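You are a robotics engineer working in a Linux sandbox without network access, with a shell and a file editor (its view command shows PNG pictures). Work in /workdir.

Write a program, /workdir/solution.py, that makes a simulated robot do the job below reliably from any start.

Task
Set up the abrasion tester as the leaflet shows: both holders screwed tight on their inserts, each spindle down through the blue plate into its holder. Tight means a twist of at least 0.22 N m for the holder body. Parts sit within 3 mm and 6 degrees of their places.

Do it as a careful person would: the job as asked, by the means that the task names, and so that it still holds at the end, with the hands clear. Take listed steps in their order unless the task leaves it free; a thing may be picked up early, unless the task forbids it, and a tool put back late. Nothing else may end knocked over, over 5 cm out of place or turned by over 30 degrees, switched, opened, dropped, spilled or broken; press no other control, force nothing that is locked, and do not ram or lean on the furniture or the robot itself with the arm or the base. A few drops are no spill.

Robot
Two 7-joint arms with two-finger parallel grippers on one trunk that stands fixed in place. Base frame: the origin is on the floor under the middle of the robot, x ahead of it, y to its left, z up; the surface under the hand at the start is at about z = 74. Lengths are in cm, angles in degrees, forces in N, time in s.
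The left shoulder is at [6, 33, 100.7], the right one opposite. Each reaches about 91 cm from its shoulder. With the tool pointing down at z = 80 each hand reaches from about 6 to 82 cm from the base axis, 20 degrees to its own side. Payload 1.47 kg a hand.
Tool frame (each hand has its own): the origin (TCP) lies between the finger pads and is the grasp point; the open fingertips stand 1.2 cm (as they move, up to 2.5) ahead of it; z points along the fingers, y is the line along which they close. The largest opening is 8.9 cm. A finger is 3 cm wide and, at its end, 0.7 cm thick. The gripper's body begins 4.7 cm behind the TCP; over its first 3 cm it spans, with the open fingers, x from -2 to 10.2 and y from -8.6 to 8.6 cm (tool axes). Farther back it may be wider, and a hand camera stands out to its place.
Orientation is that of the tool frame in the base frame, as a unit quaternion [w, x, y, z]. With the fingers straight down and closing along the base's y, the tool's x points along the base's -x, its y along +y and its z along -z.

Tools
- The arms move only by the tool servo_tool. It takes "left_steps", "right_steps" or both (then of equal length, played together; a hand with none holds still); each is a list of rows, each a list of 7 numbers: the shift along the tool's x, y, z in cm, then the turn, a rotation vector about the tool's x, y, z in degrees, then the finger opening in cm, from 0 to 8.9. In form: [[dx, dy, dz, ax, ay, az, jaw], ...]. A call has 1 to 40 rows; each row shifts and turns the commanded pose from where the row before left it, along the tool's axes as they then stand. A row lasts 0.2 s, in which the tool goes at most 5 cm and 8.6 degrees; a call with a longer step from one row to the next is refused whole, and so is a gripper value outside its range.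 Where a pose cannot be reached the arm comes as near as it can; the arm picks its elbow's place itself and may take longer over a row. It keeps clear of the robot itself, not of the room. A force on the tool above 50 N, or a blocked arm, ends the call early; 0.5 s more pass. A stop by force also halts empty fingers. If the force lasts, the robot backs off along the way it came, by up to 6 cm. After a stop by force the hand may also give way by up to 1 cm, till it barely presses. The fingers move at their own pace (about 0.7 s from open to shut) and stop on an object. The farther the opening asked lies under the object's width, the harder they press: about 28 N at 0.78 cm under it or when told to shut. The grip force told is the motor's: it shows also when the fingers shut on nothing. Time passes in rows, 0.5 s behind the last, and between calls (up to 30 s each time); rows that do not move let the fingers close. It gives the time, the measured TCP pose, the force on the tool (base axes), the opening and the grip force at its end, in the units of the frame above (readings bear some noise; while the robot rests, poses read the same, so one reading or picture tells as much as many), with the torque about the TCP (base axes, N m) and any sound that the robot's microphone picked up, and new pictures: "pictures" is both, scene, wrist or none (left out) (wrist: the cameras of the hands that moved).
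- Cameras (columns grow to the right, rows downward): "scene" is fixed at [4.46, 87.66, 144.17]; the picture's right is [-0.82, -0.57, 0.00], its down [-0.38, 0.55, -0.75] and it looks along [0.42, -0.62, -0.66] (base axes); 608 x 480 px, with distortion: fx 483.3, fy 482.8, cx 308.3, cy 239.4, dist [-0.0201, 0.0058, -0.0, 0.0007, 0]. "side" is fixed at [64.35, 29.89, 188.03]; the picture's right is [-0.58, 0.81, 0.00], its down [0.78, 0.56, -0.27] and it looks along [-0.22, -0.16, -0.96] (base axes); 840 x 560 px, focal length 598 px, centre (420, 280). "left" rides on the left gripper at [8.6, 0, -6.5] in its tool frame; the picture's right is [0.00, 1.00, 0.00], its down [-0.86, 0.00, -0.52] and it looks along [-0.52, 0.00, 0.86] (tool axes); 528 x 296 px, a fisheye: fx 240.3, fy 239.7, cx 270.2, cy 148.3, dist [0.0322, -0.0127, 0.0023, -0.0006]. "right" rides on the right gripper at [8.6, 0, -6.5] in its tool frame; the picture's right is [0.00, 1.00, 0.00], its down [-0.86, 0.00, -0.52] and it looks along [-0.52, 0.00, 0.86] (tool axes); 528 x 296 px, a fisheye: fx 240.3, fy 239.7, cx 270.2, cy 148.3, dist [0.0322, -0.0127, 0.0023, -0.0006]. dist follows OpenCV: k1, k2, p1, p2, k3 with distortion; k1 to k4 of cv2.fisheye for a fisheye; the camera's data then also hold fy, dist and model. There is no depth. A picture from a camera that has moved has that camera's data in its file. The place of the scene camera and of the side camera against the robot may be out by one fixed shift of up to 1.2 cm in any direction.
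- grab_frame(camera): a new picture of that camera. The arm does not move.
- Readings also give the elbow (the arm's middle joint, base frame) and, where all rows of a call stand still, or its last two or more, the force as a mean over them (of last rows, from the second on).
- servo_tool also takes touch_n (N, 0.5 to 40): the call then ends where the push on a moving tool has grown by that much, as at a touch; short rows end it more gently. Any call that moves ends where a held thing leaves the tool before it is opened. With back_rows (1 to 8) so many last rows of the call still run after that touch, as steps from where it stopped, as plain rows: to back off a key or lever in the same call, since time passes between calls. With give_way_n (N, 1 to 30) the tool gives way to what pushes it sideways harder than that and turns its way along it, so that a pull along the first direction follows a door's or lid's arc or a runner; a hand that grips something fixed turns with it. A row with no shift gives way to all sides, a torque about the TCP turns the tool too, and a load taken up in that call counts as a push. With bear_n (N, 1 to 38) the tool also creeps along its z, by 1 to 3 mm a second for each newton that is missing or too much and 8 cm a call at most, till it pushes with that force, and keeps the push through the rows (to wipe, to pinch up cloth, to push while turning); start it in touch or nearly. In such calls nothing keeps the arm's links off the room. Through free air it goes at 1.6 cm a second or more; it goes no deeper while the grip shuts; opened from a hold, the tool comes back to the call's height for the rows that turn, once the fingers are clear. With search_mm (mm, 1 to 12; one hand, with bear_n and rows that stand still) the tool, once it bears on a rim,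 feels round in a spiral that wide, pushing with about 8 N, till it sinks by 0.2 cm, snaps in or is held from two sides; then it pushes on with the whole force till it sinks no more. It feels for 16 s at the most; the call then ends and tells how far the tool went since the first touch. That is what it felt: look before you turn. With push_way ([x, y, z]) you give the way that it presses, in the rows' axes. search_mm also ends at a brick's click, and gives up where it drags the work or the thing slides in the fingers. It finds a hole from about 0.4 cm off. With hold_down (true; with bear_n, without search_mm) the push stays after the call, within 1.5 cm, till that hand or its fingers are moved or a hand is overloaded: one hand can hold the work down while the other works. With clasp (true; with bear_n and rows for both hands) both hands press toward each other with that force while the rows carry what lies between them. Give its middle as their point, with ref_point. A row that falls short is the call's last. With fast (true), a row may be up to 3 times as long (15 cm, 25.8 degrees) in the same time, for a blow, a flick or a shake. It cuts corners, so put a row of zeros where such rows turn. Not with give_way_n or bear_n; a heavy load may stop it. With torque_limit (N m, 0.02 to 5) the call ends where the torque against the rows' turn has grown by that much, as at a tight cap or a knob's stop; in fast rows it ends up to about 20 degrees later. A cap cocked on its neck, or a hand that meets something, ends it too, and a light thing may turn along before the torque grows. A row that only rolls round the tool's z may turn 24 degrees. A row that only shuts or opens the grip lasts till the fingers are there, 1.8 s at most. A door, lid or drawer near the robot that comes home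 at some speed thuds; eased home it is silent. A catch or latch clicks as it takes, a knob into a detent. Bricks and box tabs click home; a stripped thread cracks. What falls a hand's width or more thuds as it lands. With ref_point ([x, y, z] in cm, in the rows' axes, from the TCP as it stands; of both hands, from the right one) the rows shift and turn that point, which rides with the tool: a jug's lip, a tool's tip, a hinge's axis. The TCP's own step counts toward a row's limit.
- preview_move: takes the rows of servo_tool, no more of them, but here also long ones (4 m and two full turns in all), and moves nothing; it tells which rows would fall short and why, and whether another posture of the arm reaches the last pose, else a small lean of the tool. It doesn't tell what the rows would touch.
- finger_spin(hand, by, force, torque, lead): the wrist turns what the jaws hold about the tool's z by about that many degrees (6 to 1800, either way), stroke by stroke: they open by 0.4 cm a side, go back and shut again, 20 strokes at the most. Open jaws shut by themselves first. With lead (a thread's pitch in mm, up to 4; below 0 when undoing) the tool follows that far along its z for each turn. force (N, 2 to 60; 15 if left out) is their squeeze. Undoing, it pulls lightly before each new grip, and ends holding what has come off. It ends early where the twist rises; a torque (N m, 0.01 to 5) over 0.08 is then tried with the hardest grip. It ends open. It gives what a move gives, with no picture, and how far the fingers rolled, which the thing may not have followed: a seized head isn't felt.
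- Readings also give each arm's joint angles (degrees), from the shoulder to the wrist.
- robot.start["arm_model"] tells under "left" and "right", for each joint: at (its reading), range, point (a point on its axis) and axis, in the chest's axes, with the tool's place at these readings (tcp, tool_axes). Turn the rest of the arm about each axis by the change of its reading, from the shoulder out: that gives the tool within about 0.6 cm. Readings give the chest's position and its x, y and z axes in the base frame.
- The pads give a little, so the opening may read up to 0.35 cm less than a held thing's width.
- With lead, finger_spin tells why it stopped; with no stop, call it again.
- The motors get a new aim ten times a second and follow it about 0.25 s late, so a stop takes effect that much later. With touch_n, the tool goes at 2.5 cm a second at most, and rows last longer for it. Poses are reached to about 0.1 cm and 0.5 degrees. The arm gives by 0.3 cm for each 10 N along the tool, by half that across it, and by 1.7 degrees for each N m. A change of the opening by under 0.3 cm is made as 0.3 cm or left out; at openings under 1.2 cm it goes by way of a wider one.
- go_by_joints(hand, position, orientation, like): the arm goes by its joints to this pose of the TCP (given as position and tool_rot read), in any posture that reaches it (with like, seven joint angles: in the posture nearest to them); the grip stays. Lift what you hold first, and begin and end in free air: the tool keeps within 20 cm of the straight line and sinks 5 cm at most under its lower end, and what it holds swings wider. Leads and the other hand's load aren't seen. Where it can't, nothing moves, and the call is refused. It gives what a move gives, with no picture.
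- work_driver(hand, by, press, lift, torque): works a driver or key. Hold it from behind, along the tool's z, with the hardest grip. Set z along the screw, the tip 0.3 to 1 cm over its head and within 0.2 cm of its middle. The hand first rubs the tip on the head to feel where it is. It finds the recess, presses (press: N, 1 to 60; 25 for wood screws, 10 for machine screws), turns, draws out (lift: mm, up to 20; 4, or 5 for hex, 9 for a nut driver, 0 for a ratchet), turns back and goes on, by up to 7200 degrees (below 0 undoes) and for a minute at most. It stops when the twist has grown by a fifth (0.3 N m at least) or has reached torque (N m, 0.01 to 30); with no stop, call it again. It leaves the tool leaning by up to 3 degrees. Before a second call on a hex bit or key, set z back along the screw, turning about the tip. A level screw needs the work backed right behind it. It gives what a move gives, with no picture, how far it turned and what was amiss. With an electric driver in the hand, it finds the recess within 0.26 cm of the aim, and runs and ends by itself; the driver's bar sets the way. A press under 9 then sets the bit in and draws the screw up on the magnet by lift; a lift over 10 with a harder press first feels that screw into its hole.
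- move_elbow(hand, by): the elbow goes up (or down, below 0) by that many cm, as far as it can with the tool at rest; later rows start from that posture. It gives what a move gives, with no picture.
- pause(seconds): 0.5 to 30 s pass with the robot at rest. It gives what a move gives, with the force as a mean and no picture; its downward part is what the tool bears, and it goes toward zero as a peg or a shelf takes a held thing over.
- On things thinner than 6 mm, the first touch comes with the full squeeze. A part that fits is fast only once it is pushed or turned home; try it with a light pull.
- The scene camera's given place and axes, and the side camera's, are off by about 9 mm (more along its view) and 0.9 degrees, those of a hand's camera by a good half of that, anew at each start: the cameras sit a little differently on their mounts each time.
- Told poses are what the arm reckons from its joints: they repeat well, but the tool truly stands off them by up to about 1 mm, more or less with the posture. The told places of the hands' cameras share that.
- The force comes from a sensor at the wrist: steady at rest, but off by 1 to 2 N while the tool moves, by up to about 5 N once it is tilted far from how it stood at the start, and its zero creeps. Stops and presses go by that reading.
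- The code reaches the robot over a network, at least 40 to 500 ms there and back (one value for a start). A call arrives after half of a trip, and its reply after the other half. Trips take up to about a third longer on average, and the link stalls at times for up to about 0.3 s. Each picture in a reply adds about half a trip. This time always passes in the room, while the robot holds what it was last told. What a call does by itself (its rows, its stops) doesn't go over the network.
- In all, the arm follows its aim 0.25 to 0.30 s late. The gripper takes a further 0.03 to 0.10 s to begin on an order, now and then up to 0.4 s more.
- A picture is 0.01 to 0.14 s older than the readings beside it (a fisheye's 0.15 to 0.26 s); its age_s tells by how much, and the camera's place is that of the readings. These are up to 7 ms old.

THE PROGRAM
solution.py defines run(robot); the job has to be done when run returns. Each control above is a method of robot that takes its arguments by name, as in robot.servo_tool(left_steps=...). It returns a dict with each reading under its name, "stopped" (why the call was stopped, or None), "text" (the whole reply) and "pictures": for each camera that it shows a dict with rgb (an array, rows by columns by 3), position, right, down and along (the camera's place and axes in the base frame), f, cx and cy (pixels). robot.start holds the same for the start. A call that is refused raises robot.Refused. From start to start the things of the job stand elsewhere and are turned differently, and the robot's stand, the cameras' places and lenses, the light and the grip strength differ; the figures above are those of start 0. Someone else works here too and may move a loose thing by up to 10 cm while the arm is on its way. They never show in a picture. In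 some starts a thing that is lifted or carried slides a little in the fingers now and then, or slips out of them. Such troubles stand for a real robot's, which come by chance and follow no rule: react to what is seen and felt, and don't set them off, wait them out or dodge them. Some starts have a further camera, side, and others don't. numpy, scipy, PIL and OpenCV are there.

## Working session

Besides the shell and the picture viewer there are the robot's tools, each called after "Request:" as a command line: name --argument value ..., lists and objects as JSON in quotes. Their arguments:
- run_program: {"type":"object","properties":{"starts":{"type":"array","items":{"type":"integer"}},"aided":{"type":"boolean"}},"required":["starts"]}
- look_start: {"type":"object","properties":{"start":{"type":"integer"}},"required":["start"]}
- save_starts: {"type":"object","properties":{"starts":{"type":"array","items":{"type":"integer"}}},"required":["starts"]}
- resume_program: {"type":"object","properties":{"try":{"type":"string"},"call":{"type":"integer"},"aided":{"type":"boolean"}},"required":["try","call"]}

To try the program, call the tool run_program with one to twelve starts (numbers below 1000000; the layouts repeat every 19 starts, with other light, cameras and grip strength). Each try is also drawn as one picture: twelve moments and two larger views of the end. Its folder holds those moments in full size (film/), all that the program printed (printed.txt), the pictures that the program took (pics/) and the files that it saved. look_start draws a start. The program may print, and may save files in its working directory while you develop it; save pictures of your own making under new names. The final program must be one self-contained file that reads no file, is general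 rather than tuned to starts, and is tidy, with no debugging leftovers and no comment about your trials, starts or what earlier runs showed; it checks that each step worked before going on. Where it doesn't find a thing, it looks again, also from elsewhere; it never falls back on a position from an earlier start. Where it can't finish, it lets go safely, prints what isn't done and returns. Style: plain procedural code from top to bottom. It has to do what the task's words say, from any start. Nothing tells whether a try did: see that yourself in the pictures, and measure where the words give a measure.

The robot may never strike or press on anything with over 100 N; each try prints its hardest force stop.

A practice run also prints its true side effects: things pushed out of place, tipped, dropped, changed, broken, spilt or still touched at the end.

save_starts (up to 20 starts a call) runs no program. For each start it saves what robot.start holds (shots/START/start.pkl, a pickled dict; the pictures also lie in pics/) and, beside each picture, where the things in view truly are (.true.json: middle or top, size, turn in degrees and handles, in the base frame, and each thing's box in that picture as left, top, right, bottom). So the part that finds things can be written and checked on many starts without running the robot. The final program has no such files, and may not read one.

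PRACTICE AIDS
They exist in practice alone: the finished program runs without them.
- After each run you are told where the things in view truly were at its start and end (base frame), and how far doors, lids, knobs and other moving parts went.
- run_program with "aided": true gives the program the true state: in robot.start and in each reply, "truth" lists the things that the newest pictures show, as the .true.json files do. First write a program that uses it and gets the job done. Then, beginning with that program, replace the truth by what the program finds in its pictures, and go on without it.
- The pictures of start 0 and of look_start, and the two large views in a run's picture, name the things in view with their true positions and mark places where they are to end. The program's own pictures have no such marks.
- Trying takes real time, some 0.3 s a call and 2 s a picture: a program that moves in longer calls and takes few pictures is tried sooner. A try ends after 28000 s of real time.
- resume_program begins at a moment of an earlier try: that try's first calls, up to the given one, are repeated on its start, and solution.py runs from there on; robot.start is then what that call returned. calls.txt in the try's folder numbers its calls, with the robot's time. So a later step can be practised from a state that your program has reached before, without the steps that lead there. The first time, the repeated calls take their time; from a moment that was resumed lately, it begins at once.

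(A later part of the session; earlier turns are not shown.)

```bash
cd /workdir; cat work.py
```

```text
# ---------------------------------------------------------------- picking and placing

def over(thing, position, rotation, clear):
    """The place straight over this one at which the fingertips are that far above the thing."""
    tips = rotation.apply(finger_points(RESCUES[thing["kind"]][0], 1))[:, 2].min()
    return np.r_[position[:2], max(block[2] for block in blocks_of(thing)) - tips + clear]


def see_closely(hand, thing):
    """Measures the thing where the hand's camera sees it; tells whether it is there."""
    views = [look(hand)]
    seen = measure(views, thing, freedoms(thing["kind"]), span=0.9)
    is_there = evidence(views, seen) > 0.5
    if is_there:
        thing.update({key: seen[key] for key in ("at", "yaw", "tilt")})
    return is_there


def pick(thing, grip):
    hand, lean, yaw, kind = grip["hand"], grip["take_lean"], grip["take_yaw"], thing["kind"]
    take_turn(hand)
    state["jaw"][hand] = 8.0
    travel(hand, over(thing, take_position(thing, grip, yaw), attitude(yaw, lean), 2.0), yaw, lean)
    yaw_before = thing["yaw"]
    if not see_closely(hand, thing):
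        raise Trouble(f"the {kind} is not where it was")
    yaw += wrap(thing["yaw"] - yaw_before)
    position = take_position(thing, grip, yaw)
    state["jaw"][hand] = grip["width"] + PARTS[kind]["spare"]
    stops = [position + 2.5 * axis_of(thing), position] if kind == "ring" and slant(thing) > 1 else [position]
    move(hand, over(thing, stops[0], attitude(yaw, lean), 1.0), yaw, lean, pace=0.4)
    if any(move(hand, stop, yaw, lean, pace=0.5, touch=5) for stop in stops):
        if reading(hand, "position")[2] > position[2] + 0.4:
            raise Trouble(f"the fingers met something on the way to the {kind}")
        position[2] = reading(hand, "position")[2] + 0.1
    settle(hand, position, yaw, lean)
    set_jaw(hand, grip["width"] - GRIP_GIVE)
    if not holds(hand, grip["width"]):
        raise Trouble(f"the grip on the {kind} missed")
    off = tool_pose(hand)[1].inv().apply(position - reading(hand, "position"))
    thing["grip"] = dict(grip, take_yaw=yaw, in_tool=grip["in_tool"] + [off[0], 0, 0])
    state["held"][hand] = thing
    rise(hand, 4.5 if kind == "spindle" else 2.5, pace=0.7)


def hops_around(yaw, was_lying):
    """Shifts at which to feel for the place; a part that was taken lying is least sure along the yaw."""
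    if was_lying:
        return [about_z(yaw).apply([0.14 * k * way, 0, 0]) for k in range(1, 7) for way in (1, -1)]
    return [about_z(360 * k / count).apply([radius, 0, 0]) for radius, count in ((0.13, 6), (0.26, 8)) for k in range(count)]


def lower_into_place(hand, position, yaw, lean, beyond, slack, hops):
    """Lowers a held part to its place, hopping around it while the part lands too high."""
    for hop in [None] + hops:
        spot = position if hop is None else position + hop
        if hop is not None:
            rise(hand, 0.4)
            move(hand, [*spot[:2], reading(hand, "position")[2]], yaw, lean)
        move(hand, spot - [0, 0, beyond], yaw, lean, pace=0.25, touch=3.5)
        if reading(hand, "position")[2] < position[2] + slack:
            return True
    return False


def aim(thing, goal):
    """Measures the goal and the held part in one picture; returns how far the part has slid down."""
    grip = thing["grip"]
    view = look(grip["hand"])
    position, rotation = view["tool"]
    held = dict(kind=thing["kind"], at=position + rotation.apply(grip["in_tool"]), yaw=goal["yaw"])
    if thing["kind"] != "plate":
        seen = measure([behind(view, held)], goal["guide"], [0, 1], span=0.5)
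        if seen["share"] > 0.5 + 0.4 * np.linalg.norm(seen["at"] - goal["guide"]["at"]):
            goal["at"][:2] = placed_at(seen, [*goal["place"], 0])[:2]
    if goal["ledge"] > BENCH:
        return 0.0
    return max(held["at"][2] - measure([view], held, [2], span=1.0)["at"][2], 0)


def place(thing, goal):
    grip, kind = thing["grip"], thing["kind"]
    hand, yaw, lean = grip["hand"], grip["leave_yaw"], grip["lean"]
    from_foot = -attitude(yaw, lean).apply(grip["in_tool"])
    travel(hand, np.r_[goal["at"][:2], goal["entry"] + 3.5] + from_foot, yaw, lean, pace=1.5 if kind == "ball" else 3.0)
    slide = aim(thing, goal)
    settle(hand, np.r_[goal["at"][:2], goal["entry"] + slide + 1.2] + from_foot, yaw, lean, pace=1.0)
    on_ledge, was_lying = release_point(kind, goal)[2] > goal["at"][2], slant(thing) > 1
    position = release_point(kind, goal) + from_foot + [0, 0, slide]
    slack = 2.0 if was_lying else 0.9 if kind == "ring" else 0.4
    if not lower_into_place(hand, position, yaw, lean, 0 if on_ledge else slide + 0.6, slack, hops_around(yaw, was_lying)):
        raise Trouble(f"the {kind} does not go into its place")
    let_go(hand)
    thing.update(at=goal["at"].copy(), yaw=goal["yaw"])
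    move(hand, over(thing, *tool_pose(hand), 1.5), yaw, lean, pace=1.0)
    state["jaw"][hand] = 8.0
    rise(hand, 1.5, pace=0.5)


def set_aside(way):
    """Sets the held part down on a free spot of the bench."""
    hand, position, yaw, lean = way["hand"], way["leave_position"], way["leave_yaw"], way["leave_lean"]
    travel(hand, position + [0, 0, 2.5], yaw, lean, pace=3.0)
    move(hand, position - [0, 0, 1.0], yaw, lean, pace=0.25, touch=3)
    let_go(hand)
    rise(hand, 7, pace=1.0)


def let_go(hand):
    width = state["held"][hand]["grip"]["width"]
    lose_hold(hand)
    set_jaw(hand, width + 1.2)


def in_place(thing, goal):
    off = thing["at"] - goal["at"]
    is_aligned = thing["kind"] != "plate" or abs(wrap(thing["yaw"] - goal["yaw"])) < 3
    return slant(thing) < 1 and abs(off[2]) < 0.1 and np.hypot(*off[:2]) < TOLERANCES.get(thing["kind"], 0.3) and is_aligned


# ---------------------------------------------------------------- screwing and centring

def push(hand, centre, force, zero, lag):
    """Presses the holder down with this force, as far as the arm's give allows, and with none sideways.

    What the arm then lags behind its commanded place is kept up to date in lag."""
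    for _ in range(20):
        felt = reading(hand, "wrist_force") - zero
        position, rotation = tool_pose(hand)
        down = np.clip(0.045 * (force - felt[2]), -0.5, min(0.5, LONGEST_LAG - np.linalg.norm(lag)))
        if abs(down) < 0.055 and np.hypot(*felt[:2]) < 1 + 0.02 * force:
            break
        shift = np.r_[0.4 * (centre - position)[:2] + 0.025 * felt[:2], -down]
        if lag[2] < -0.5:
            shift[:2] -= lag[:2] / lag[2] * down
        tilt = np.degrees(np.cross(rotation.apply([0, 0, 1]), [0, 0, -1]))
        lag += shift
        if nudge(hand, shift, 0.5 * tilt):
            raise Trouble("the push on the holder was stopped")


def turn_body(hand, degrees, count, descent=0.0):
    if nudge(hand, [0, 0, -descent], spin=degrees, count=count):
        raise Trouble("the holder body jams")


def pinch(hand, kind, point, turn):
    """Grips a part that sits on the tester, with the TCP at that point; returns the force read without load."""
    yaw, width = bearing(hand, point) + turn, PARTS[kind]["width"]
    state["jaw"][hand] = min(state["jaw"][hand], width + 2.4)
    move(hand, point + [0, 0, 0.5], yaw, 0)
    zero = reading(hand, "wrist_force")
    settle(hand, point, yaw, 0)
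    set_jaw(hand, width - GRIP_GIVE)
    if not holds(hand, width):
        raise Trouble(f"the {kind} is not between the fingers")
    return zero


def release(hand, kind):
    set_jaw(hand, PARTS[kind]["width"] + 1.5)
    nudge(hand, [0, 0, 0.5])


def run_down(hand, neck, seated, strokes):
    """Turns the body down its thread; the push keeps the cup from turning along."""
    for _ in range(strokes):
        lag = np.zeros(3)
        push(hand, neck, 13, pinch(hand, "body", neck, 135), lag)
        turn_body(hand, 270, 18, descent=0.075)
        nudge(hand, -lag)
        release(hand, "body")
        neck[2] = max(neck[2] - 0.075, seated)


def tighten(hand, neck):
    """Turns the body under a hard push; tells whether it then stands the full twist, all the way down."""
    zero, lag = pinch(hand, "body", neck, 50), np.zeros(3)
    twist_zero = reading(hand, "torque")[2]
    for _ in range(2):
        push(hand, neck, HARD_PUSH, zero, lag)
        turn_body(hand, 30, 10)
    push(hand, neck, HARD_PUSH, zero, lag)
    is_down = reading(hand, "position")[2] < neck[2] + 0.25
    turn_body(hand, -0.6, 1)
    twist = reading(hand, "torque")[2] - twist_zero
    stopped = nudge(hand, [0, 0, 0], spin=30, count=20, torque_limit=float(TIGHT - twist))
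    if not stopped:
        push(hand, neck, 2, zero, lag)
    release(hand, "body")
    return is_down and "torque" in (stopped or "")


def look_down_on(hand, thing):
    """Looks from two sides; returns the middle of the disc under a part, and the part as it is seen."""
    views, base = [], things_of("base")[0]
    state["jaw"][hand] = 8.0
    for turn in (-90, 90):
        travel(hand, thing["at"] + [0, 0, 9], bearing(hand, thing["at"]) + turn, 0)
        views.append(look(hand))
    covers = [placed_at(plate, hull("plate")) for plate in things_of("plate") if plate.get("set")]
    seen = measure([masked(behind(view, thing), covers, 9) for view in views], base, [0, 1], span=0.3)
    discs = [placed_at(seen if seen["share"] > 0.55 else base, [x, y, 0]) for x, y in DISCS]
    return min(discs, key=lambda disc: np.linalg.norm(disc - thing["at"]))[:2], measure(views, thing, [0, 1], span=0.9)


def screw_tight(hand, body):
    """Screws the body onto its cup, holding it by the neck with the fingertips on its shoulder."""
    neck = np.r_[look_down_on(hand, body)[0], body["at"][2] + SHOULDER + fingertip(PARTS["body"]["width"])]
    seated = neck[2] - THREAD_TRAVEL
    for strokes in (5, 0, 2, 4):
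        run_down(hand, neck, seated, strokes)
        if tighten(hand, neck):
            body["at"] = np.r_[neck[:2], body["at"][2] - THREAD_TRAVEL]
            return
    raise Trouble("the holder body does not get tight")


def centre_on_disc(hand, thing):
    """Pinches a part from two sides until it is seen over its disc's middle; tells whether it was there at once."""
    kind = thing["kind"]
    height = thing["at"][2] + PARTS[kind]["tips"] + fingertip(PARTS[kind]["width"])
    for attempt in range(5):
        disc, seen = look_down_on(hand, thing)
        x, y = seen["at"][:2] - disc
        if seen["share"] > 0.5 and np.hypot(x, y) < 0.14 + 0.03 * attempt:
            return attempt == 0
        turn = (np.degrees(np.arctan2(y, x)) - bearing(hand, thing["at"])) % 180 - 90
        for way in (turn, turn - np.copysign(90, turn)):
            pinch(hand, kind, np.r_[disc, height], way)
            release(hand, kind)
    raise Trouble(f"a {kind} does not stay over the middle of its disc")


def with_best_hand(work, thing):
    """Does this work on a part that sits on the tester; after a trouble the other hand tries, if it reaches."""
    reaches = {hand: stretch(hand, np.r_[thing["at"][:2], BENCH + 18], attitude(0)) for hand in HANDS}
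    hands = sorted(HANDS, key=lambda hand: abs(reaches[hand] - 44))
    for hand in hands * 2 if max(reaches.values()) < 58 else hands[:1] * 4:
        try:
            take_turn(hand)
            return work(hand, thing)
        except Trouble as trouble:
            reason = trouble
            back_off(hand)
    raise GiveUp(reason)


def centre_both(kind):
    """Centres the holders or the weights; touching one may tip the other within its play."""
    for _ in range(3):
        if all([with_best_hand(centre_on_disc, thing) for thing in things_of(kind)]):
            return


# ---------------------------------------------------------------- the job

def next_move(kind, goals, first):
    """Pairs loose parts with open places; returns a part, its goal (None for a spot on the bench) and its grip."""
    loose = [thing for thing in things_of(kind) if not thing.get("set")]
    if len(loose) < len(goals):
        raise GiveUp(f"one {kind} was not found")
    grips = {(i, j): upright_grip(thing, goal) if slant(thing) < 1 else dict(cost=np.inf)
             for i, thing in enumerate(loose) for j, goal in enumerate(goals)}
    pairings = [list(enumerate(order)) for order in itertools.permutations(range(len(goals)))]
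    pairing = min(pairings, key=lambda pairs: sum(min(grips[pair]["cost"], 100) for pair in pairs))
    i, j = min(pairing, key=lambda pair: (loose[pair[0]] is not first, grips[pair]["cost"]))
    thing, choices = loose[i], [(grips[i, j]["cost"], goals[j], grips[i, j])]
    if grips[i, j]["cost"] > AWKWARD:
        ways = all_grips(thing)
        for goal in goals if kind == "spindle" else ():
            grip = lying_spindle_grip(thing, goal, ways)
            choices.append((grip["cost"], goal, grip))
        grip = aside_grip(thing, ways)
        choices.append((grip["cost"] + AWKWARD / 2, None, grip))
    cost, goal, grip = min(choices, key=lambda choice: choice[0])
    if np.isinf(cost):
        raise GiveUp(f"one {kind} lies where it cannot be taken")
    return thing, goal, grip


def back_off(hand):
    """Lets go of anything fixed and lifts the empty hand, as far as it will go."""
    try:
        if reading(hand, "grasp_force") > 5:
            set_jaw(hand, max(state["jaw"][hand], reading(hand, "finger_gap") + 1.2))
        rise(hand, 5)
    except Trouble:
        play(hand, still(2))


def free_hand(hand):
    """After a trouble: a part that is still held goes onto the bench, and the hand gets clear."""
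    for _ in range(3):
        thing = state["held"][hand]
        if not thing:
            return back_off(hand)
        way = aside_grip(thing, [dict(thing["grip"], cost=0)])
        if np.isinf(way["cost"]):
            break
        try:
            set_aside(way)
        except Trouble:
            note_miss(hand)
    if state["held"][hand]:
        raise GiveUp(f"one {thing['kind']} could not be set down")


def note_miss(hand):
    state["misses"].append((hand, reading(hand, "position"), *yaw_and_lean(hand)))


def serve(thing, goal, grip):
    """One attempt to bring a part to its goal; tells whether it was then seen to sit there."""
    hand = grip["hand"]
    try:
        pick(thing, grip)
        if goal:
            place(thing, goal)
            return see_closely(hand, thing) and in_place(thing, goal)
        set_aside(grip)
    except Trouble:
        note_miss(hand)
        free_hand(hand)
    return False


def do_step(kind, guide_kind, places, foot, entry, ledge):
    goals = [dict(at=np.r_[placed_at(guide, [*spot, 0])[:2], BENCH + foot], yaw=guide["yaw"], entry=BENCH + entry,
                  ledge=BENCH + ledge, guide=guide, place=spot) for guide in things_of(guide_kind) for spot in places]
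    thing = None
    for _ in range(12 * len(goals)):
        thing, goal, grip = next_move(kind, goals, thing)
        if not serve(thing, goal, grip):
            find_again(thing, goals)
        still_open = [goal for goal in goals if not in_place(thing, goal)]
        if len(still_open) < len(goals):
            if kind == "body":
                with_best_hand(screw_tight, thing)
            thing["set"], goals = True, still_open
        if not goals:
            break
    else:
        raise GiveUp(f"one {kind} could not be set in its place")
    if kind in ("body", "weight"):
        centre_both(kind)


def clear_hands():
    """Sets down whatever is still held and takes both hands away."""
    for hand in HANDS:
        try:
            if state["held"][hand]:
                move(hand, np.r_[reading(hand, "position")[:2], BENCH], pace=0.5, touch=4)
                let_go(hand)
            if reading(hand, "position")[2] < BENCH + 20:
                back_off(hand)
            park(hand)
        except Trouble as trouble:
            print(f"The hands are not clear: {trouble}.")


def run(robot):
    cv2.setNumThreads(1)
    state.update(robot=robot, reply=robot.start, things=[], misses=[], held=dict.fromkeys(HANDS),
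                 jaw=dict.fromkeys(HANDS, 8.9), correction={hand: np.zeros(6) for hand in HANDS})
    state["bench tint"] = {}
    steps = list(STEPS)
    try:
        survey()
        while steps:
            do_step(*steps[0])
            steps.pop(0)
    except (GiveUp, Trouble) as reason:
        print(f"Stopped because {reason}. Not done: the steps for {', '.join(step[0] for step in steps)}.")
    clear_hands()
```

Request:
run_program --starts '[109,110,111,112,113,114,115,116,117,118,119,120]' --aided true

```text
start 109: the program ran to its end; ended at 1997 s after 903 calls; force stops 0; side effects: none; picture: runs/043_start109/film.png
truly, at the start (base frame, cm): abrasion tester base middle [47.2, 14.3, 79.4], turned -4.0 degrees; guide plate middle [65.8, 50.4, 75.6], turned 80.0 degrees; steel ball middle [56.4, -23.3, 74.9], turned 100.0 degrees; steel ball middle [34.6, -10.2, 74.9], turned 12.0 degrees; steel ball middle [51.0, -5.7, 74.9], turned 146.0 degrees; clamp ring middle [39.9, 34.9, 74.7], turned -92.0 degrees; specimen cup middle [34.0, -34.4, 74.7], turned 39.0 degrees; pressing insert middle [42.0, -37.2, 74.9], turned -156.0 degrees; spindle middle [63.5, -24.5, 79.4], turned -93.0 degrees; loading weight middle [60.3, -2.9, 75.3], turned 4.0 degrees; clamp ring middle [46.6, 55.9, 74.7], turned 157.0 degrees; specimen cup middle [44.4, -5.8, 74.7], turned -180.0 degrees; pressing insert middle [41.6, -17.7, 74.9], turned -177.0 degrees; spindle middle [63.3, -29.1, 79.4], turned -93.0 degrees; loading weight middle [50.3, -25.9, 75.3], turned -8.0 degrees; holder body middle [41.1, -26.3, 75.6], turned 65.0 degrees
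truly, at the end (base frame, cm): abrasion tester base middle [47.2, 14.3, 79.4], turned -4.0 degrees; guide plate middle [47.3, 15.2, 85.2], turned -4.0 degrees; steel ball middle [36.5, 20.8, 82.6], turned 130.0 degrees; steel ball middle [59.0, 19.2, 82.6], turned 59.0 degrees; steel ball middle [47.1, 10.3, 82.6], turned 153.0 degrees; clamp ring middle [39.4, 12.9, 78.1], turned -172.0 degrees; specimen cup middle [39.4, 12.9, 79.5], turned -149.0 degrees; pressing insert middle [39.4, 12.9, 80.0], turned -34.0 degrees; spindle middle [39.3, 12.9, 86.5], turned -103.0 degrees; loading weight middle [55.0, 11.8, 89.2], turned 34.0 degrees; clamp ring middle [54.8, 11.7, 78.1], turned 106.0 degrees; specimen cup middle [54.9, 11.8, 79.5], turned -25.0 degrees; pressing insert middle [54.9, 11.8, 80.0], turned -84.0 degrees; spindle middle [54.9, 11.8, 86.5], turned -54.0 degrees; loading weight middle [39.3, 12.8, 89.2], turned 33.0 degrees; holder body middle [39.4, 12.9, 81.2], turned 160.0 degrees

start 110: the program ran to its end; ended at 1575 s after 686 calls; force stops 0; side effects: none; picture: runs/043_start110/film.png
truly, at the start (base frame, cm): abrasion tester base middle [40.5, 25.3, 79.4], turned 2.0 degrees; guide plate middle [60.5, 60.9, 75.6], turned -102.0 degrees; steel ball middle [44.3, 11.6, 74.9], turned -175.0 degrees; steel ball middle [59.6, 18.3, 74.9], turned 143.0 degrees; steel ball middle [32.5, 4.4, 74.9], turned 53.0 degrees; clamp ring middle [42.8, 44.0, 74.7], turned 78.0 degrees; specimen cup middle [24.8, 10.0, 74.7], turned 116.0 degrees; pressing insert middle [49.6, 9.4, 74.9], turned -124.0 degrees; spindle middle [56.1, -14.5, 79.4], turned -97.0 degrees; loading weight middle [38.3, 3.5, 75.3], turned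 0.0 degrees; clamp ring middle [42.8, 63.0, 74.7], turned 178.0 degrees; specimen cup middle [42.2, -3.8, 74.7], turned 110.0 degrees; pressing insert middle [33.3, -4.5, 74.9], turned 8.0 degrees; spindle middle [55.5, -19.1, 79.4], turned -97.0 degrees; loading weight middle [45.9, -14.5, 75.3], turned -113.0 degrees; holder body middle [37.0, -12.0, 75.6], turned -178.0 degrees
truly, at the end (base frame, cm): abrasion tester base middle [40.5, 25.3, 79.4], turned 2.0 degrees; guide plate middle [40.5, 26.2, 85.2], turned 2.0 degrees; steel ball middle [29.2, 30.7, 82.6], turned 173.0 degrees; steel ball middle [40.6, 21.2, 82.6], turned -76.0 degrees; steel ball middle [51.7, 31.4, 82.6], turned 80.0 degrees; clamp ring middle [32.7, 23.1, 78.1], turned 58.0 degrees; specimen cup middle [32.7, 23.0, 79.5], turned -145.0 degrees; pressing insert middle [48.4, 23.5, 80.0], turned -63.0 degrees; spindle middle [48.4, 23.5, 86.5], turned -68.0 degrees; loading weight middle [48.3, 23.5, 89.2], turned 29.0 degrees; clamp ring middle [48.4, 23.6, 78.1], turned 129.0 degrees; specimen cup middle [48.4, 23.5, 79.5], turned 41.0 degrees; pressing insert middle [32.8, 22.9, 80.0], turned 68.0 degrees; spindle middle [32.8, 23.0, 86.5], turned -87.0 degrees; loading weight middle [32.7, 23.0, 89.2], turned -83.0 degrees; holder body middle [32.7, 23.0, 81.2], turned -102.0 degrees

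start 111: the program ran to its end; ended at 1418 s after 685 calls; force stops 0; side effects: none; picture: runs/043_start111/film.png
truly, at the start (base frame, cm): abrasion tester base middle [49.0, 17.6, 79.4], turned -90.0 degrees; guide plate middle [70.7, 55.4, 75.6], turned -40.0 degrees; steel ball middle [66.1, 0.9, 74.9], turned -47.0 degrees; steel ball middle [62.9, 19.6, 74.9], turned 120.0 degrees; steel ball middle [70.1, -8.7, 74.9], turned 60.0 degrees; clamp ring middle [43.0, 43.0, 74.7], turned -83.0 degrees; specimen cup middle [41.7, -9.8, 74.7], turned 169.0 degrees; pressing insert middle [34.1, -9.8, 74.9], turned -11.0 degrees; spindle middle [63.5, -18.2, 79.4], turned -90.0 degrees; loading weight middle [52.8, -12.7, 75.3], turned 141.0 degrees; clamp ring middle [42.5, 61.2, 74.7], turned -148.0 degrees; specimen cup middle [33.9, 9.6, 74.7], turned 2.0 degrees; pressing insert middle [31.9, -21.0, 74.9], turned -157.0 degrees; spindle middle [63.5, -22.8, 79.4], turned -90.0 degrees; loading weight middle [39.7, -20.7, 75.3], turned -167.0 degrees; holder body middle [42.9, -34.1, 75.6], turned 79.0 degrees
truly, at the end (base frame, cm): abrasion tester base middle [49.0, 17.6, 79.4], turned -90.0 degrees; guide plate middle [49.9, 17.6, 85.2], turned -90.0 degrees; steel ball middle [44.9, 17.6, 82.6], turned 102.0 degrees; steel ball middle [54.7, 6.3, 82.6], turned 41.0 degrees; clamp ring middle [46.9, 25.4, 78.1], turned -103.0 degrees; specimen cup middle [47.0, 25.4, 79.5], turned -81.0 degrees; pressing insert middle [46.9, 9.8, 80.0], turned 63.0 degrees; spindle middle [47.0, 9.8, 86.5], turned -100.0 degrees; loading weight middle [47.1, 9.8, 89.2], turned 170.0 degrees; clamp ring middle [47.0, 9.7, 78.1], turned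 143.0 degrees; specimen cup middle [46.9, 9.8, 79.5], turned 35.0 degrees; pressing insert middle [47.0, 25.3, 80.0], turned -80.0 degrees; spindle middle [47.0, 25.4, 86.5], turned -50.0 degrees; loading weight middle [47.0, 25.4, 89.2], turned -116.0 degrees; holder body middle [46.9, 9.8, 81.2], turned 164.0 degrees; holder body middle [47.0, 25.4, 81.2], turned -177.0 degrees

start 112: the program ran to its end; ended at 1560 s after 710 calls; force stops 0; side effects: none; picture: runs/043_start112/film.png
truly, at the start (base frame, cm): abrasion tester base middle [47.7, 13.3, 79.4], turned -86.0 degrees; guide plate middle [70.8, 45.4, 75.6], turned 11.0 degrees; steel ball middle [46.2, -9.9, 74.9], turned 8.0 degrees; steel ball middle [65.3, -8.0, 75.5], turned 94.0 degrees; steel ball middle [59.1, -34.0, 74.9], turned 145.0 degrees; clamp ring middle [44.3, 38.2, 74.7], turned -91.0 degrees; specimen cup middle [52.9, -13.1, 74.7], turned 97.0 degrees; pressing insert middle [46.1, -36.2, 74.9], turned -40.0 degrees; spindle middle [63.7, -21.3, 79.4], turned -89.0 degrees; loading weight middle [44.5, -25.1, 75.3], turned -63.0 degrees; clamp ring middle [36.4, 59.8, 74.7], turned 130.0 degrees; specimen cup middle [35.5, -15.3, 74.7], turned 26.0 degrees; pressing insert middle [71.0, -33.9, 74.9], turned 36.0 degrees; spindle middle [63.7, -25.9, 79.4], turned -89.0 degrees; loading weight middle [63.9, 2.8, 75.3], turned 76.0 degrees; holder body middle [60.5, -40.6, 75.6], turned -135.0 degrees
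truly, at the end (base frame, cm): abrasion tester base middle [47.7, 13.3, 79.4], turned -86.0 degrees; guide plate middle [48.6, 13.3, 85.2], turned -86.0 degrees; steel ball middle [52.8, 24.8, 82.6], turned 48.0 degrees; steel ball middle [43.7, 12.9, 82.6], turned 101.0 degrees; steel ball middle [54.2, 2.4, 82.6], turned -144.0 degrees; clamp ring middle [45.2, 21.0, 78.1], turned -122.0 degrees; specimen cup middle [46.2, 5.3, 79.5], turned -177.0 degrees; pressing insert middle [46.2, 5.2, 80.0], turned 48.0 degrees; spindle middle [46.3, 5.2, 86.5], turned -111.0 degrees; loading weight middle [46.2, 5.3, 89.2], turned -33.0 degrees; clamp ring middle [46.2, 5.4, 78.1], turned 60.0 degrees; specimen cup middle [45.2, 20.9, 79.5], turned 152.0 degrees; pressing insert middle [45.2, 20.8, 80.0], turned 119.0 degrees; spindle middle [45.2, 20.9, 86.5], turned -51.0 degrees; loading weight middle [45.2, 21.1, 89.2], turned -161.0 degrees; holder body middle [45.2, 20.9, 81.2], turned -47.0 degrees

start 113: the program ran to its end; ended at 1307 s after 625 calls; force stops 0; side effects: none; picture: runs/043_start113/film.png
truly, at the start (base frame, cm): abrasion tester base middle [46.3, 27.9, 79.4], turned 87.0 degrees; guide plate middle [63.8, 66.0, 75.6], turned -6.0 degrees; steel ball middle [72.6, -2.3, 74.9], turned 170.0 degrees; steel ball middle [60.9, 25.7, 74.9], turned 112.0 degrees; steel ball middle [43.1, -5.2, 74.9], turned 152.0 degrees; clamp ring middle [35.0, 56.1, 74.7], turned 36.0 degrees; specimen cup middle [37.3, 6.6, 74.7], turned 26.0 degrees; pressing insert middle [30.7, 22.2, 74.9], turned -25.0 degrees; spindle middle [56.0, -11.7, 79.4], turned -92.0 degrees; loading weight middle [35.8, -4.7, 75.3], turned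 73.0 degrees; clamp ring middle [38.2, 75.0, 74.7], turned -124.0 degrees; specimen cup middle [47.1, 5.8, 74.7], turned 86.0 degrees; pressing insert middle [63.8, -17.9, 74.9], turned -135.0 degrees; spindle middle [55.9, -16.3, 79.4], turned -92.0 degrees; loading weight middle [47.8, -14.0, 75.3], turned -53.0 degrees; holder body middle [29.9, -19.0, 75.6], turned 8.0 degrees
truly, at the end (base frame, cm): abrasion tester base middle [46.3, 27.9, 79.4], turned 87.0 degrees; guide plate middle [45.4, 27.9, 85.2], turned 87.0 degrees; steel ball middle [50.3, 27.7, 82.6], turned -131.0 degrees; steel ball middle [41.3, 39.5, 82.6], turned 121.0 degrees; steel ball middle [39.9, 17.0, 82.6], turned 172.0 degrees; clamp ring middle [47.9, 20.0, 78.1], turned -13.0 degrees; specimen cup middle [47.8, 19.9, 79.5], turned 153.0 degrees; pressing insert middle [48.7, 35.4, 80.0], turned 82.0 degrees; spindle middle [48.7, 35.6, 86.5], turned -51.0 degrees; loading weight middle [47.9, 20.0, 89.2], turned 103.0 degrees; clamp ring middle [48.7, 35.6, 78.1], turned -175.0 degrees; specimen cup middle [48.7, 35.5, 79.5], turned 174.0 degrees; pressing insert middle [47.8, 19.9, 80.0], turned -107.0 degrees; spindle middle [47.8, 20.0, 86.5], turned -71.0 degrees; loading weight middle [48.7, 35.5, 89.2], turned -23.0 degrees; holder body middle [48.7, 35.5, 81.2], turned 107.0 degrees

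start 114: the program ran to its end; ended at 1507 s after 703 calls; force stops 0; side effects: none; picture: runs/043_start114/film.png
truly, at the start (base frame, cm): abrasion tester base middle [54.7, 18.5, 79.4], turned -176.0 degrees; guide plate middle [64.1, 45.0, 75.6], turned -96.0 degrees; steel ball middle [58.1, 1.4, 74.9], turned 122.0 degrees; steel ball middle [46.3, -20.2, 74.9], turned -3.0 degrees; steel ball middle [46.8, -24.1, 74.9], turned -76.0 degrees; clamp ring middle [43.1, 41.0, 74.7], turned 9.0 degrees; specimen cup middle [49.3, 0.4, 74.7], turned 82.0 degrees; pressing insert middle [40.1, 3.1, 74.9], turned -174.0 degrees; spindle middle [68.4, -17.7, 79.4], turned -89.0 degrees; loading weight middle [58.7, -7.5, 75.3], turned 131.0 degrees; clamp ring middle [46.0, 59.9, 74.7], turned -123.0 degrees; specimen cup middle [49.6, -7.8, 74.7], turned 16.0 degrees; pressing insert middle [65.5, 3.7, 74.9], turned -72.0 degrees; spindle middle [68.5, -22.3, 79.4], turned -89.0 degrees; loading weight middle [38.0, -5.9, 75.3], turned 62.0 degrees; holder body middle [39.2, -24.9, 75.6], turned 97.0 degrees
truly, at the end (base frame, cm): abrasion tester base middle [54.7, 18.5, 79.4], turned -176.0 degrees; guide plate middle [54.9, 17.7, 85.2], turned -176.0 degrees; steel ball middle [66.3, 13.6, 82.6], turned 123.0 degrees; steel ball middle [54.4, 22.6, 82.6], turned 44.0 degrees; steel ball middle [43.9, 12.0, 82.6], turned -137.0 degrees; clamp ring middle [62.3, 21.1, 78.1], turned -20.0 degrees; specimen cup middle [46.8, 20.0, 79.5], turned -19.0 degrees; pressing insert middle [46.8, 20.0, 80.0], turned -76.0 degrees; spindle middle [62.4, 21.2, 86.5], turned -59.0 degrees; loading weight middle [62.4, 21.2, 89.2], turned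 161.0 degrees; clamp ring middle [46.8, 20.0, 78.1], turned -171.0 degrees; specimen cup middle [62.4, 21.1, 79.5], turned 42.0 degrees; pressing insert middle [62.3, 21.1, 80.0], turned 4.0 degrees; spindle middle [46.8, 20.0, 86.5], turned -80.0 degrees; loading weight middle [46.8, 20.0, 89.2], turned 92.0 degrees; holder body middle [62.4, 21.1, 81.2], turned -174.0 degrees

start 115: the program ran to its end; ended at 1281 s after 396 calls; force stops 0; side effects: none; picture: runs/043_start115/film.png
truly, at the start (base frame, cm): abrasion tester base middle [60.0, 26.9, 79.4], turned -179.0 degrees; guide plate middle [73.5, 58.9, 75.6], turned -21.0 degrees; steel ball middle [70.6, 7.0, 74.9], turned -56.0 degrees; steel ball middle [78.2, 10.3, 74.9], turned 122.0 degrees; steel ball middle [66.1, 3.4, 74.9], turned -36.0 degrees; clamp ring middle [49.7, 45.3, 74.7], turned -82.0 degrees; specimen cup middle [81.0, -16.9, 74.7], turned -177.0 degrees; pressing insert middle [55.3, 12.1, 74.9], turned -176.0 degrees; spindle middle [73.5, -13.2, 79.4], turned -90.0 degrees; loading weight middle [47.8, 10.7, 75.3], turned -120.0 degrees; clamp ring middle [45.9, 68.8, 74.7], turned -44.0 degrees; specimen cup middle [51.8, -17.5, 74.7], turned 154.0 degrees; pressing insert middle [71.4, -24.7, 74.9], turned -46.0 degrees; spindle middle [73.5, -17.8, 79.4], turned -90.0 degrees; loading weight middle [65.0, -14.0, 75.3], turned 173.0 degrees; holder body middle [45.7, -6.3, 75.6], turned 3.0 degrees
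truly, at the end (base frame, cm): abrasion tester base middle [60.0, 26.9, 79.4], turned -179.0 degrees; guide plate middle [73.5, 58.9, 75.6], turned -21.0 degrees; steel ball middle [70.6, 7.0, 74.9], turned -56.0 degrees; steel ball middle [78.2, 10.3, 74.9], turned 122.0 degrees; steel ball middle [66.1, 3.4, 74.9], turned -36.0 degrees; clamp ring middle [67.8, 29.1, 78.1], turned -101.0 degrees; specimen cup middle [81.0, -16.9, 74.7], turned -177.0 degrees; pressing insert middle [55.3, 12.1, 74.9], turned -176.0 degrees; spindle middle [73.5, -13.2, 79.4], turned -90.0 degrees; loading weight middle [47.8, 10.7, 75.3], turned -120.0 degrees; clamp ring middle [52.2, 28.8, 78.1], turned -94.0 degrees; specimen cup middle [67.8, 29.0, 79.5], turned 144.0 degrees; pressing insert middle [71.4, -24.7, 74.9], turned -46.0 degrees; spindle middle [73.5, -17.8, 79.4], turned -90.0 degrees; loading weight middle [65.0, -14.0, 75.3], turned 173.0 degrees; holder body middle [45.7, -6.3, 75.6], turned 3.0 degrees
Stopped because one cup could not be set in its place. Not done: the steps for cup, insert, body, ball, plate, spindle, weight.

start 116: the program ran to its end; ended at 1428 s after 736 calls; force stops 0; side effects: none; picture: runs/043_start116/film.png
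truly, at the start (base frame, cm): abrasion tester base middle [43.6, 26.1, 79.4], turned -89.0 degrees; guide plate middle [56.3, 63.1, 75.6], turned -83.0 degrees; steel ball middle [63.2, 16.1, 74.9], turned -110.0 degrees; steel ball middle [66.8, 1.3, 74.9], turned -136.0 degrees; steel ball middle [65.2, -5.7, 74.9], turned 46.0 degrees; clamp ring middle [34.7, 53.0, 74.7], turned -108.0 degrees; specimen cup middle [28.8, 40.1, 74.7], turned 157.0 degrees; pressing insert middle [49.0, -7.6, 74.9], turned -38.0 degrees; spindle middle [58.5, -8.2, 79.4], turned -90.0 degrees; loading weight middle [59.1, 28.5, 75.3], turned -46.0 degrees; clamp ring middle [39.1, 70.5, 74.7], turned -93.0 degrees; specimen cup middle [28.2, 25.0, 74.7], turned -151.0 degrees; pressing insert middle [42.1, -6.7, 74.9], turned -162.0 degrees; spindle middle [58.5, -12.8, 79.4], turned -90.0 degrees; loading weight middle [32.3, -8.3, 75.3], turned -75.0 degrees; holder body middle [39.8, 2.7, 75.6], turned 121.0 degrees
truly, at the end (base frame, cm): abrasion tester base middle [43.6, 26.1, 79.4], turned -89.0 degrees; guide plate middle [44.5, 26.2, 85.2], turned -90.0 degrees; steel ball middle [39.7, 26.1, 82.6], turned 39.0 degrees; steel ball middle [49.3, 37.2, 82.6], turned -106.0 degrees; steel ball middle [49.4, 14.8, 82.6], turned 96.0 degrees; clamp ring middle [41.6, 33.9, 78.1], turned -128.0 degrees; specimen cup middle [41.7, 33.9, 79.5], turned 22.0 degrees; pressing insert middle [41.7, 18.3, 80.0], turned 48.0 degrees; spindle middle [41.6, 34.0, 86.5], turned 0.0 degrees; loading weight middle [41.7, 18.3, 89.2], turned -26.0 degrees; clamp ring middle [41.8, 18.3, 78.1], turned -162.0 degrees; specimen cup middle [41.7, 18.3, 79.5], turned 65.0 degrees;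 pressing insert middle [41.7, 33.8, 80.0], turned -49.0 degrees; spindle middle [41.7, 18.3, 86.5], turned -80.0 degrees; loading weight middle [41.6, 33.9, 89.2], turned -15.0 degrees; holder body middle [41.7, 33.9, 81.2], turned -75.0 degrees

start 117: the program ran to its end; ended at 1523 s after 708 calls; force stops 0; side effects: none; picture: runs/043_start117/film.png
truly, at the start (base frame, cm): abrasion tester base middle [56.0, 12.2, 79.4], turned -88.0 degrees; guide plate middle [71.8, 51.3, 75.6], turned 75.0 degrees; steel ball middle [59.1, -17.9, 74.9], turned 165.0 degrees; steel ball middle [45.3, -26.9, 74.9], turned 178.0 degrees; steel ball middle [74.8, 14.9, 74.9], turned 101.0 degrees; clamp ring middle [49.6, 36.4, 74.7], turned -92.0 degrees; specimen cup middle [50.0, -13.9, 74.7], turned 89.0 degrees; pressing insert middle [51.0, -27.3, 74.9], turned -65.0 degrees; spindle middle [72.2, -25.7, 79.4], turned -97.0 degrees; loading weight middle [75.9, -39.5, 75.3], turned -21.0 degrees; clamp ring middle [46.9, 59.3, 74.7], turned 75.0 degrees; specimen cup middle [59.6, -23.3, 74.7], turned -82.0 degrees; pressing insert middle [73.4, 6.8, 74.9], turned -136.0 degrees; spindle middle [71.6, -30.3, 79.4], turned -97.0 degrees; loading weight middle [67.1, -38.5, 75.3], turned 46.0 degrees; holder body middle [40.4, 4.4, 75.6], turned -80.0 degrees
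truly, at the end (base frame, cm): abrasion tester base middle [56.0, 12.2, 79.4], turned -88.0 degrees; guide plate middle [56.9, 12.2, 85.2], turned -88.0 degrees; steel ball middle [62.1, 1.3, 82.6], turned -135.0 degrees; steel ball middle [52.0, 12.1, 82.6], turned -151.0 degrees; steel ball middle [61.5, 23.6, 82.6], turned 97.0 degrees; clamp ring middle [53.7, 20.0, 78.1], turned -113.0 degrees; specimen cup middle [53.8, 19.9, 79.5], turned -154.0 degrees; pressing insert middle [54.3, 4.2, 80.0], turned -4.0 degrees; spindle middle [53.7, 20.0, 86.5], turned -58.0 degrees; loading weight middle [53.8, 20.0, 89.2], turned 39.0 degrees; clamp ring middle [54.2, 4.3, 78.1], turned 6.0 degrees; specimen cup middle [54.3, 4.3, 79.5], turned -119.0 degrees; pressing insert middle [53.8, 19.9, 80.0], turned -86.0 degrees; spindle middle [54.4, 4.4, 86.5], turned -88.0 degrees; loading weight middle [54.3, 4.4, 89.2], turned 76.0 degrees; holder body middle [53.8, 19.9, 81.2], turned -26.0 degrees

start 118: the program ran to its end; ended at 1499 s after 706 calls; force stops 0; side effects: none; picture: runs/043_start118/film.png
truly, at the start (base frame, cm): abrasion tester base middle [53.0, 22.0, 79.4], turned -90.0 degrees; guide plate middle [64.7, 61.6, 75.6], turned -97.0 degrees; steel ball middle [54.3, -11.4, 74.9], turned 78.0 degrees; steel ball middle [64.9, -11.7, 74.9], turned 80.0 degrees; steel ball middle [48.1, -26.4, 74.9], turned -138.0 degrees; clamp ring middle [47.0, 50.4, 74.7], turned -100.0 degrees; specimen cup middle [42.3, 0.5, 74.7], turned 43.0 degrees; pressing insert middle [43.8, -15.5, 74.9], turned -64.0 degrees; spindle middle [76.2, -13.3, 79.4], turned -92.0 degrees; loading weight middle [51.0, -3.3, 75.3], turned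 72.0 degrees; clamp ring middle [43.6, 68.6, 74.7], turned 92.0 degrees; specimen cup middle [42.0, -26.9, 74.7], turned 9.0 degrees; pressing insert middle [38.6, 9.8, 74.9], turned -15.0 degrees; spindle middle [76.0, -17.9, 79.4], turned -92.0 degrees; loading weight middle [59.4, -0.3, 75.3], turned -34.0 degrees; holder body middle [67.9, -19.1, 75.6], turned 172.0 degrees
truly, at the end (base frame, cm): abrasion tester base middle [53.0, 22.0, 79.4], turned -90.0 degrees; guide plate middle [54.0, 22.0, 85.2], turned -90.0 degrees; steel ball middle [58.8, 33.2, 82.6], turned 118.0 degrees; steel ball middle [58.7, 10.7, 82.6], turned 130.0 degrees; steel ball middle [49.1, 21.9, 82.6], turned -98.0 degrees; clamp ring middle [51.0, 29.9, 78.1], turned -130.0 degrees; specimen cup middle [51.1, 29.8, 79.5], turned 176.0 degrees; pressing insert middle [51.0, 14.1, 80.0], turned 11.0 degrees; spindle middle [51.0, 29.8, 86.5], turned -61.0 degrees; loading weight middle [51.1, 14.1, 89.2], turned 92.0 degrees; clamp ring middle [51.0, 14.2, 78.1], turned 22.0 degrees; specimen cup middle [51.0, 14.1, 79.5], turned 13.0 degrees; pressing insert middle [51.2, 29.8, 80.0], turned 38.0 degrees; spindle middle [51.1, 14.1, 86.5], turned -53.0 degrees; loading weight middle [51.0, 29.8, 89.2], turned 26.0 degrees; holder body middle [51.1, 29.8, 81.2], turned -126.0 degrees

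start 119: the program ran to its end; ended at 1392 s after 709 calls; force stops 0; side effects: none; picture: runs/043_start119/film.png
truly, at the start (base frame, cm): abrasion tester base middle [54.2, 12.9, 79.4], turned -87.0 degrees; guide plate middle [71.2, 53.8, 75.6], turned 93.0 degrees; steel ball middle [69.9, -6.7, 74.9], turned 158.0 degrees; steel ball middle [70.2, 4.1, 74.9], turned -51.0 degrees; steel ball middle [38.8, -17.3, 74.9], turned -151.0 degrees; clamp ring middle [54.2, 40.2, 74.7], turned -89.0 degrees; specimen cup middle [44.2, -22.0, 74.7], turned -87.0 degrees; pressing insert middle [39.0, 19.7, 74.9], turned 12.0 degrees; spindle middle [61.0, -23.7, 79.4], turned -86.0 degrees; loading weight middle [51.3, -14.7, 75.3], turned -91.0 degrees; clamp ring middle [52.8, 57.4, 74.7], turned 34.0 degrees; specimen cup middle [39.1, -0.7, 74.7], turned -137.0 degrees; pressing insert middle [75.6, -17.2, 74.9], turned 143.0 degrees; spindle middle [61.4, -28.3, 79.4], turned -86.0 degrees; loading weight middle [87.5, -20.9, 75.3], turned -63.0 degrees; holder body middle [39.7, -32.3, 75.6], turned 151.0 degrees
truly, at the end (base frame, cm): abrasion tester base middle [54.2, 12.9, 79.4], turned -87.0 degrees; guide plate middle [55.1, 12.9, 85.2], turned -87.0 degrees; steel ball middle [50.3, 12.7, 82.6], turned -172.0 degrees; steel ball middle [60.5, 2.1, 82.6], turned -91.0 degrees; steel ball middle [59.4, 24.4, 82.6], turned -101.0 degrees; clamp ring middle [51.8, 20.5, 78.1], turned -120.0 degrees; specimen cup middle [52.6, 4.9, 79.5], turned -53.0 degrees; pressing insert middle [51.7, 20.5, 80.0], turned 35.0 degrees; spindle middle [51.8, 20.5, 86.5], turned -46.0 degrees; loading weight middle [52.7, 5.0, 89.2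], turned -70.0 degrees; clamp ring middle [52.7, 4.9, 78.1], turned -28.0 degrees; specimen cup middle [51.8, 20.6, 79.5], turned -43.0 degrees; pressing insert middle [52.6, 4.9, 80.0], turned -154.0 degrees; spindle middle [52.6, 5.0, 86.5], turned 4.0 degrees; loading weight middle [51.8, 20.5, 89.2], turned -24.0 degrees; holder body middle [52.6, 4.9, 81.2], turned -137.0 degrees

start 120: the program ran to its end; ended at 1367 s after 646 calls; force stops 0; side effects: none; picture: runs/043_start120/film.png
truly, at the start (base frame, cm): abrasion tester base middle [45.1, 23.0, 79.4], turned -85.0 degrees; guide plate middle [69.2, 59.8, 75.6], turned 41.0 degrees; steel ball middle [28.4, 3.8, 74.9], turned -42.0 degrees; steel ball middle [54.4, -5.1, 75.5], turned -108.0 degrees; steel ball middle [30.2, -28.5, 74.9], turned -25.0 degrees; clamp ring middle [36.3, 50.9, 74.7], turned 170.0 degrees; specimen cup middle [32.2, -2.3, 74.7], turned 117.0 degrees; pressing insert middle [45.4, -9.0, 74.9], turned 151.0 degrees; spindle middle [55.7, -10.5, 79.4], turned -94.0 degrees; loading weight middle [28.1, 12.1, 75.3], turned -129.0 degrees; clamp ring middle [31.6, 69.3, 74.7], turned -10.0 degrees; specimen cup middle [41.8, 1.1, 74.7], turned 1.0 degrees; pressing insert middle [26.0, -17.5, 74.9], turned 143.0 degrees; spindle middle [55.4, -15.1, 79.4], turned -94.0 degrees; loading weight middle [35.4, -13.0, 75.3], turned -90.0 degrees; holder body middle [44.6, -23.0, 75.6], turned 80.0 degrees
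truly, at the end (base frame, cm): abrasion tester base middle [45.1, 23.0, 79.4], turned -85.0 degrees; guide plate middle [46.0, 23.0, 85.2], turned -85.0 degrees; steel ball middle [50.0, 34.5, 82.6], turned 8.0 degrees; steel ball middle [41.1, 22.7, 82.6], turned 152.0 degrees; steel ball middle [51.8, 12.3, 82.6], turned -24.0 degrees; clamp ring middle [43.8, 15.0, 78.1], turned 109.0 degrees; specimen cup middle [43.8, 15.0, 79.5], turned 177.0 degrees; pressing insert middle [43.9, 15.0, 80.0], turned -148.0 degrees; spindle middle [42.5, 30.6, 86.5], turned -53.0 degrees; loading weight middle [43.8, 15.0, 89.2], turned -140.0 degrees; clamp ring middle [42.5, 30.6, 78.1], turned -59.0 degrees; specimen cup middle [42.5, 30.6, 79.5], turned 159.0 degrees; pressing insert middle [42.5, 30.7, 80.0], turned -89.0 degrees; spindle middle [43.8, 15.0, 86.5], turned -93.0 degrees; loading weight middle [42.6, 30.6, 89.2], turned -30.0 degrees; holder body middle [42.5, 30.6, 81.2], turned -170.0 degrees
```

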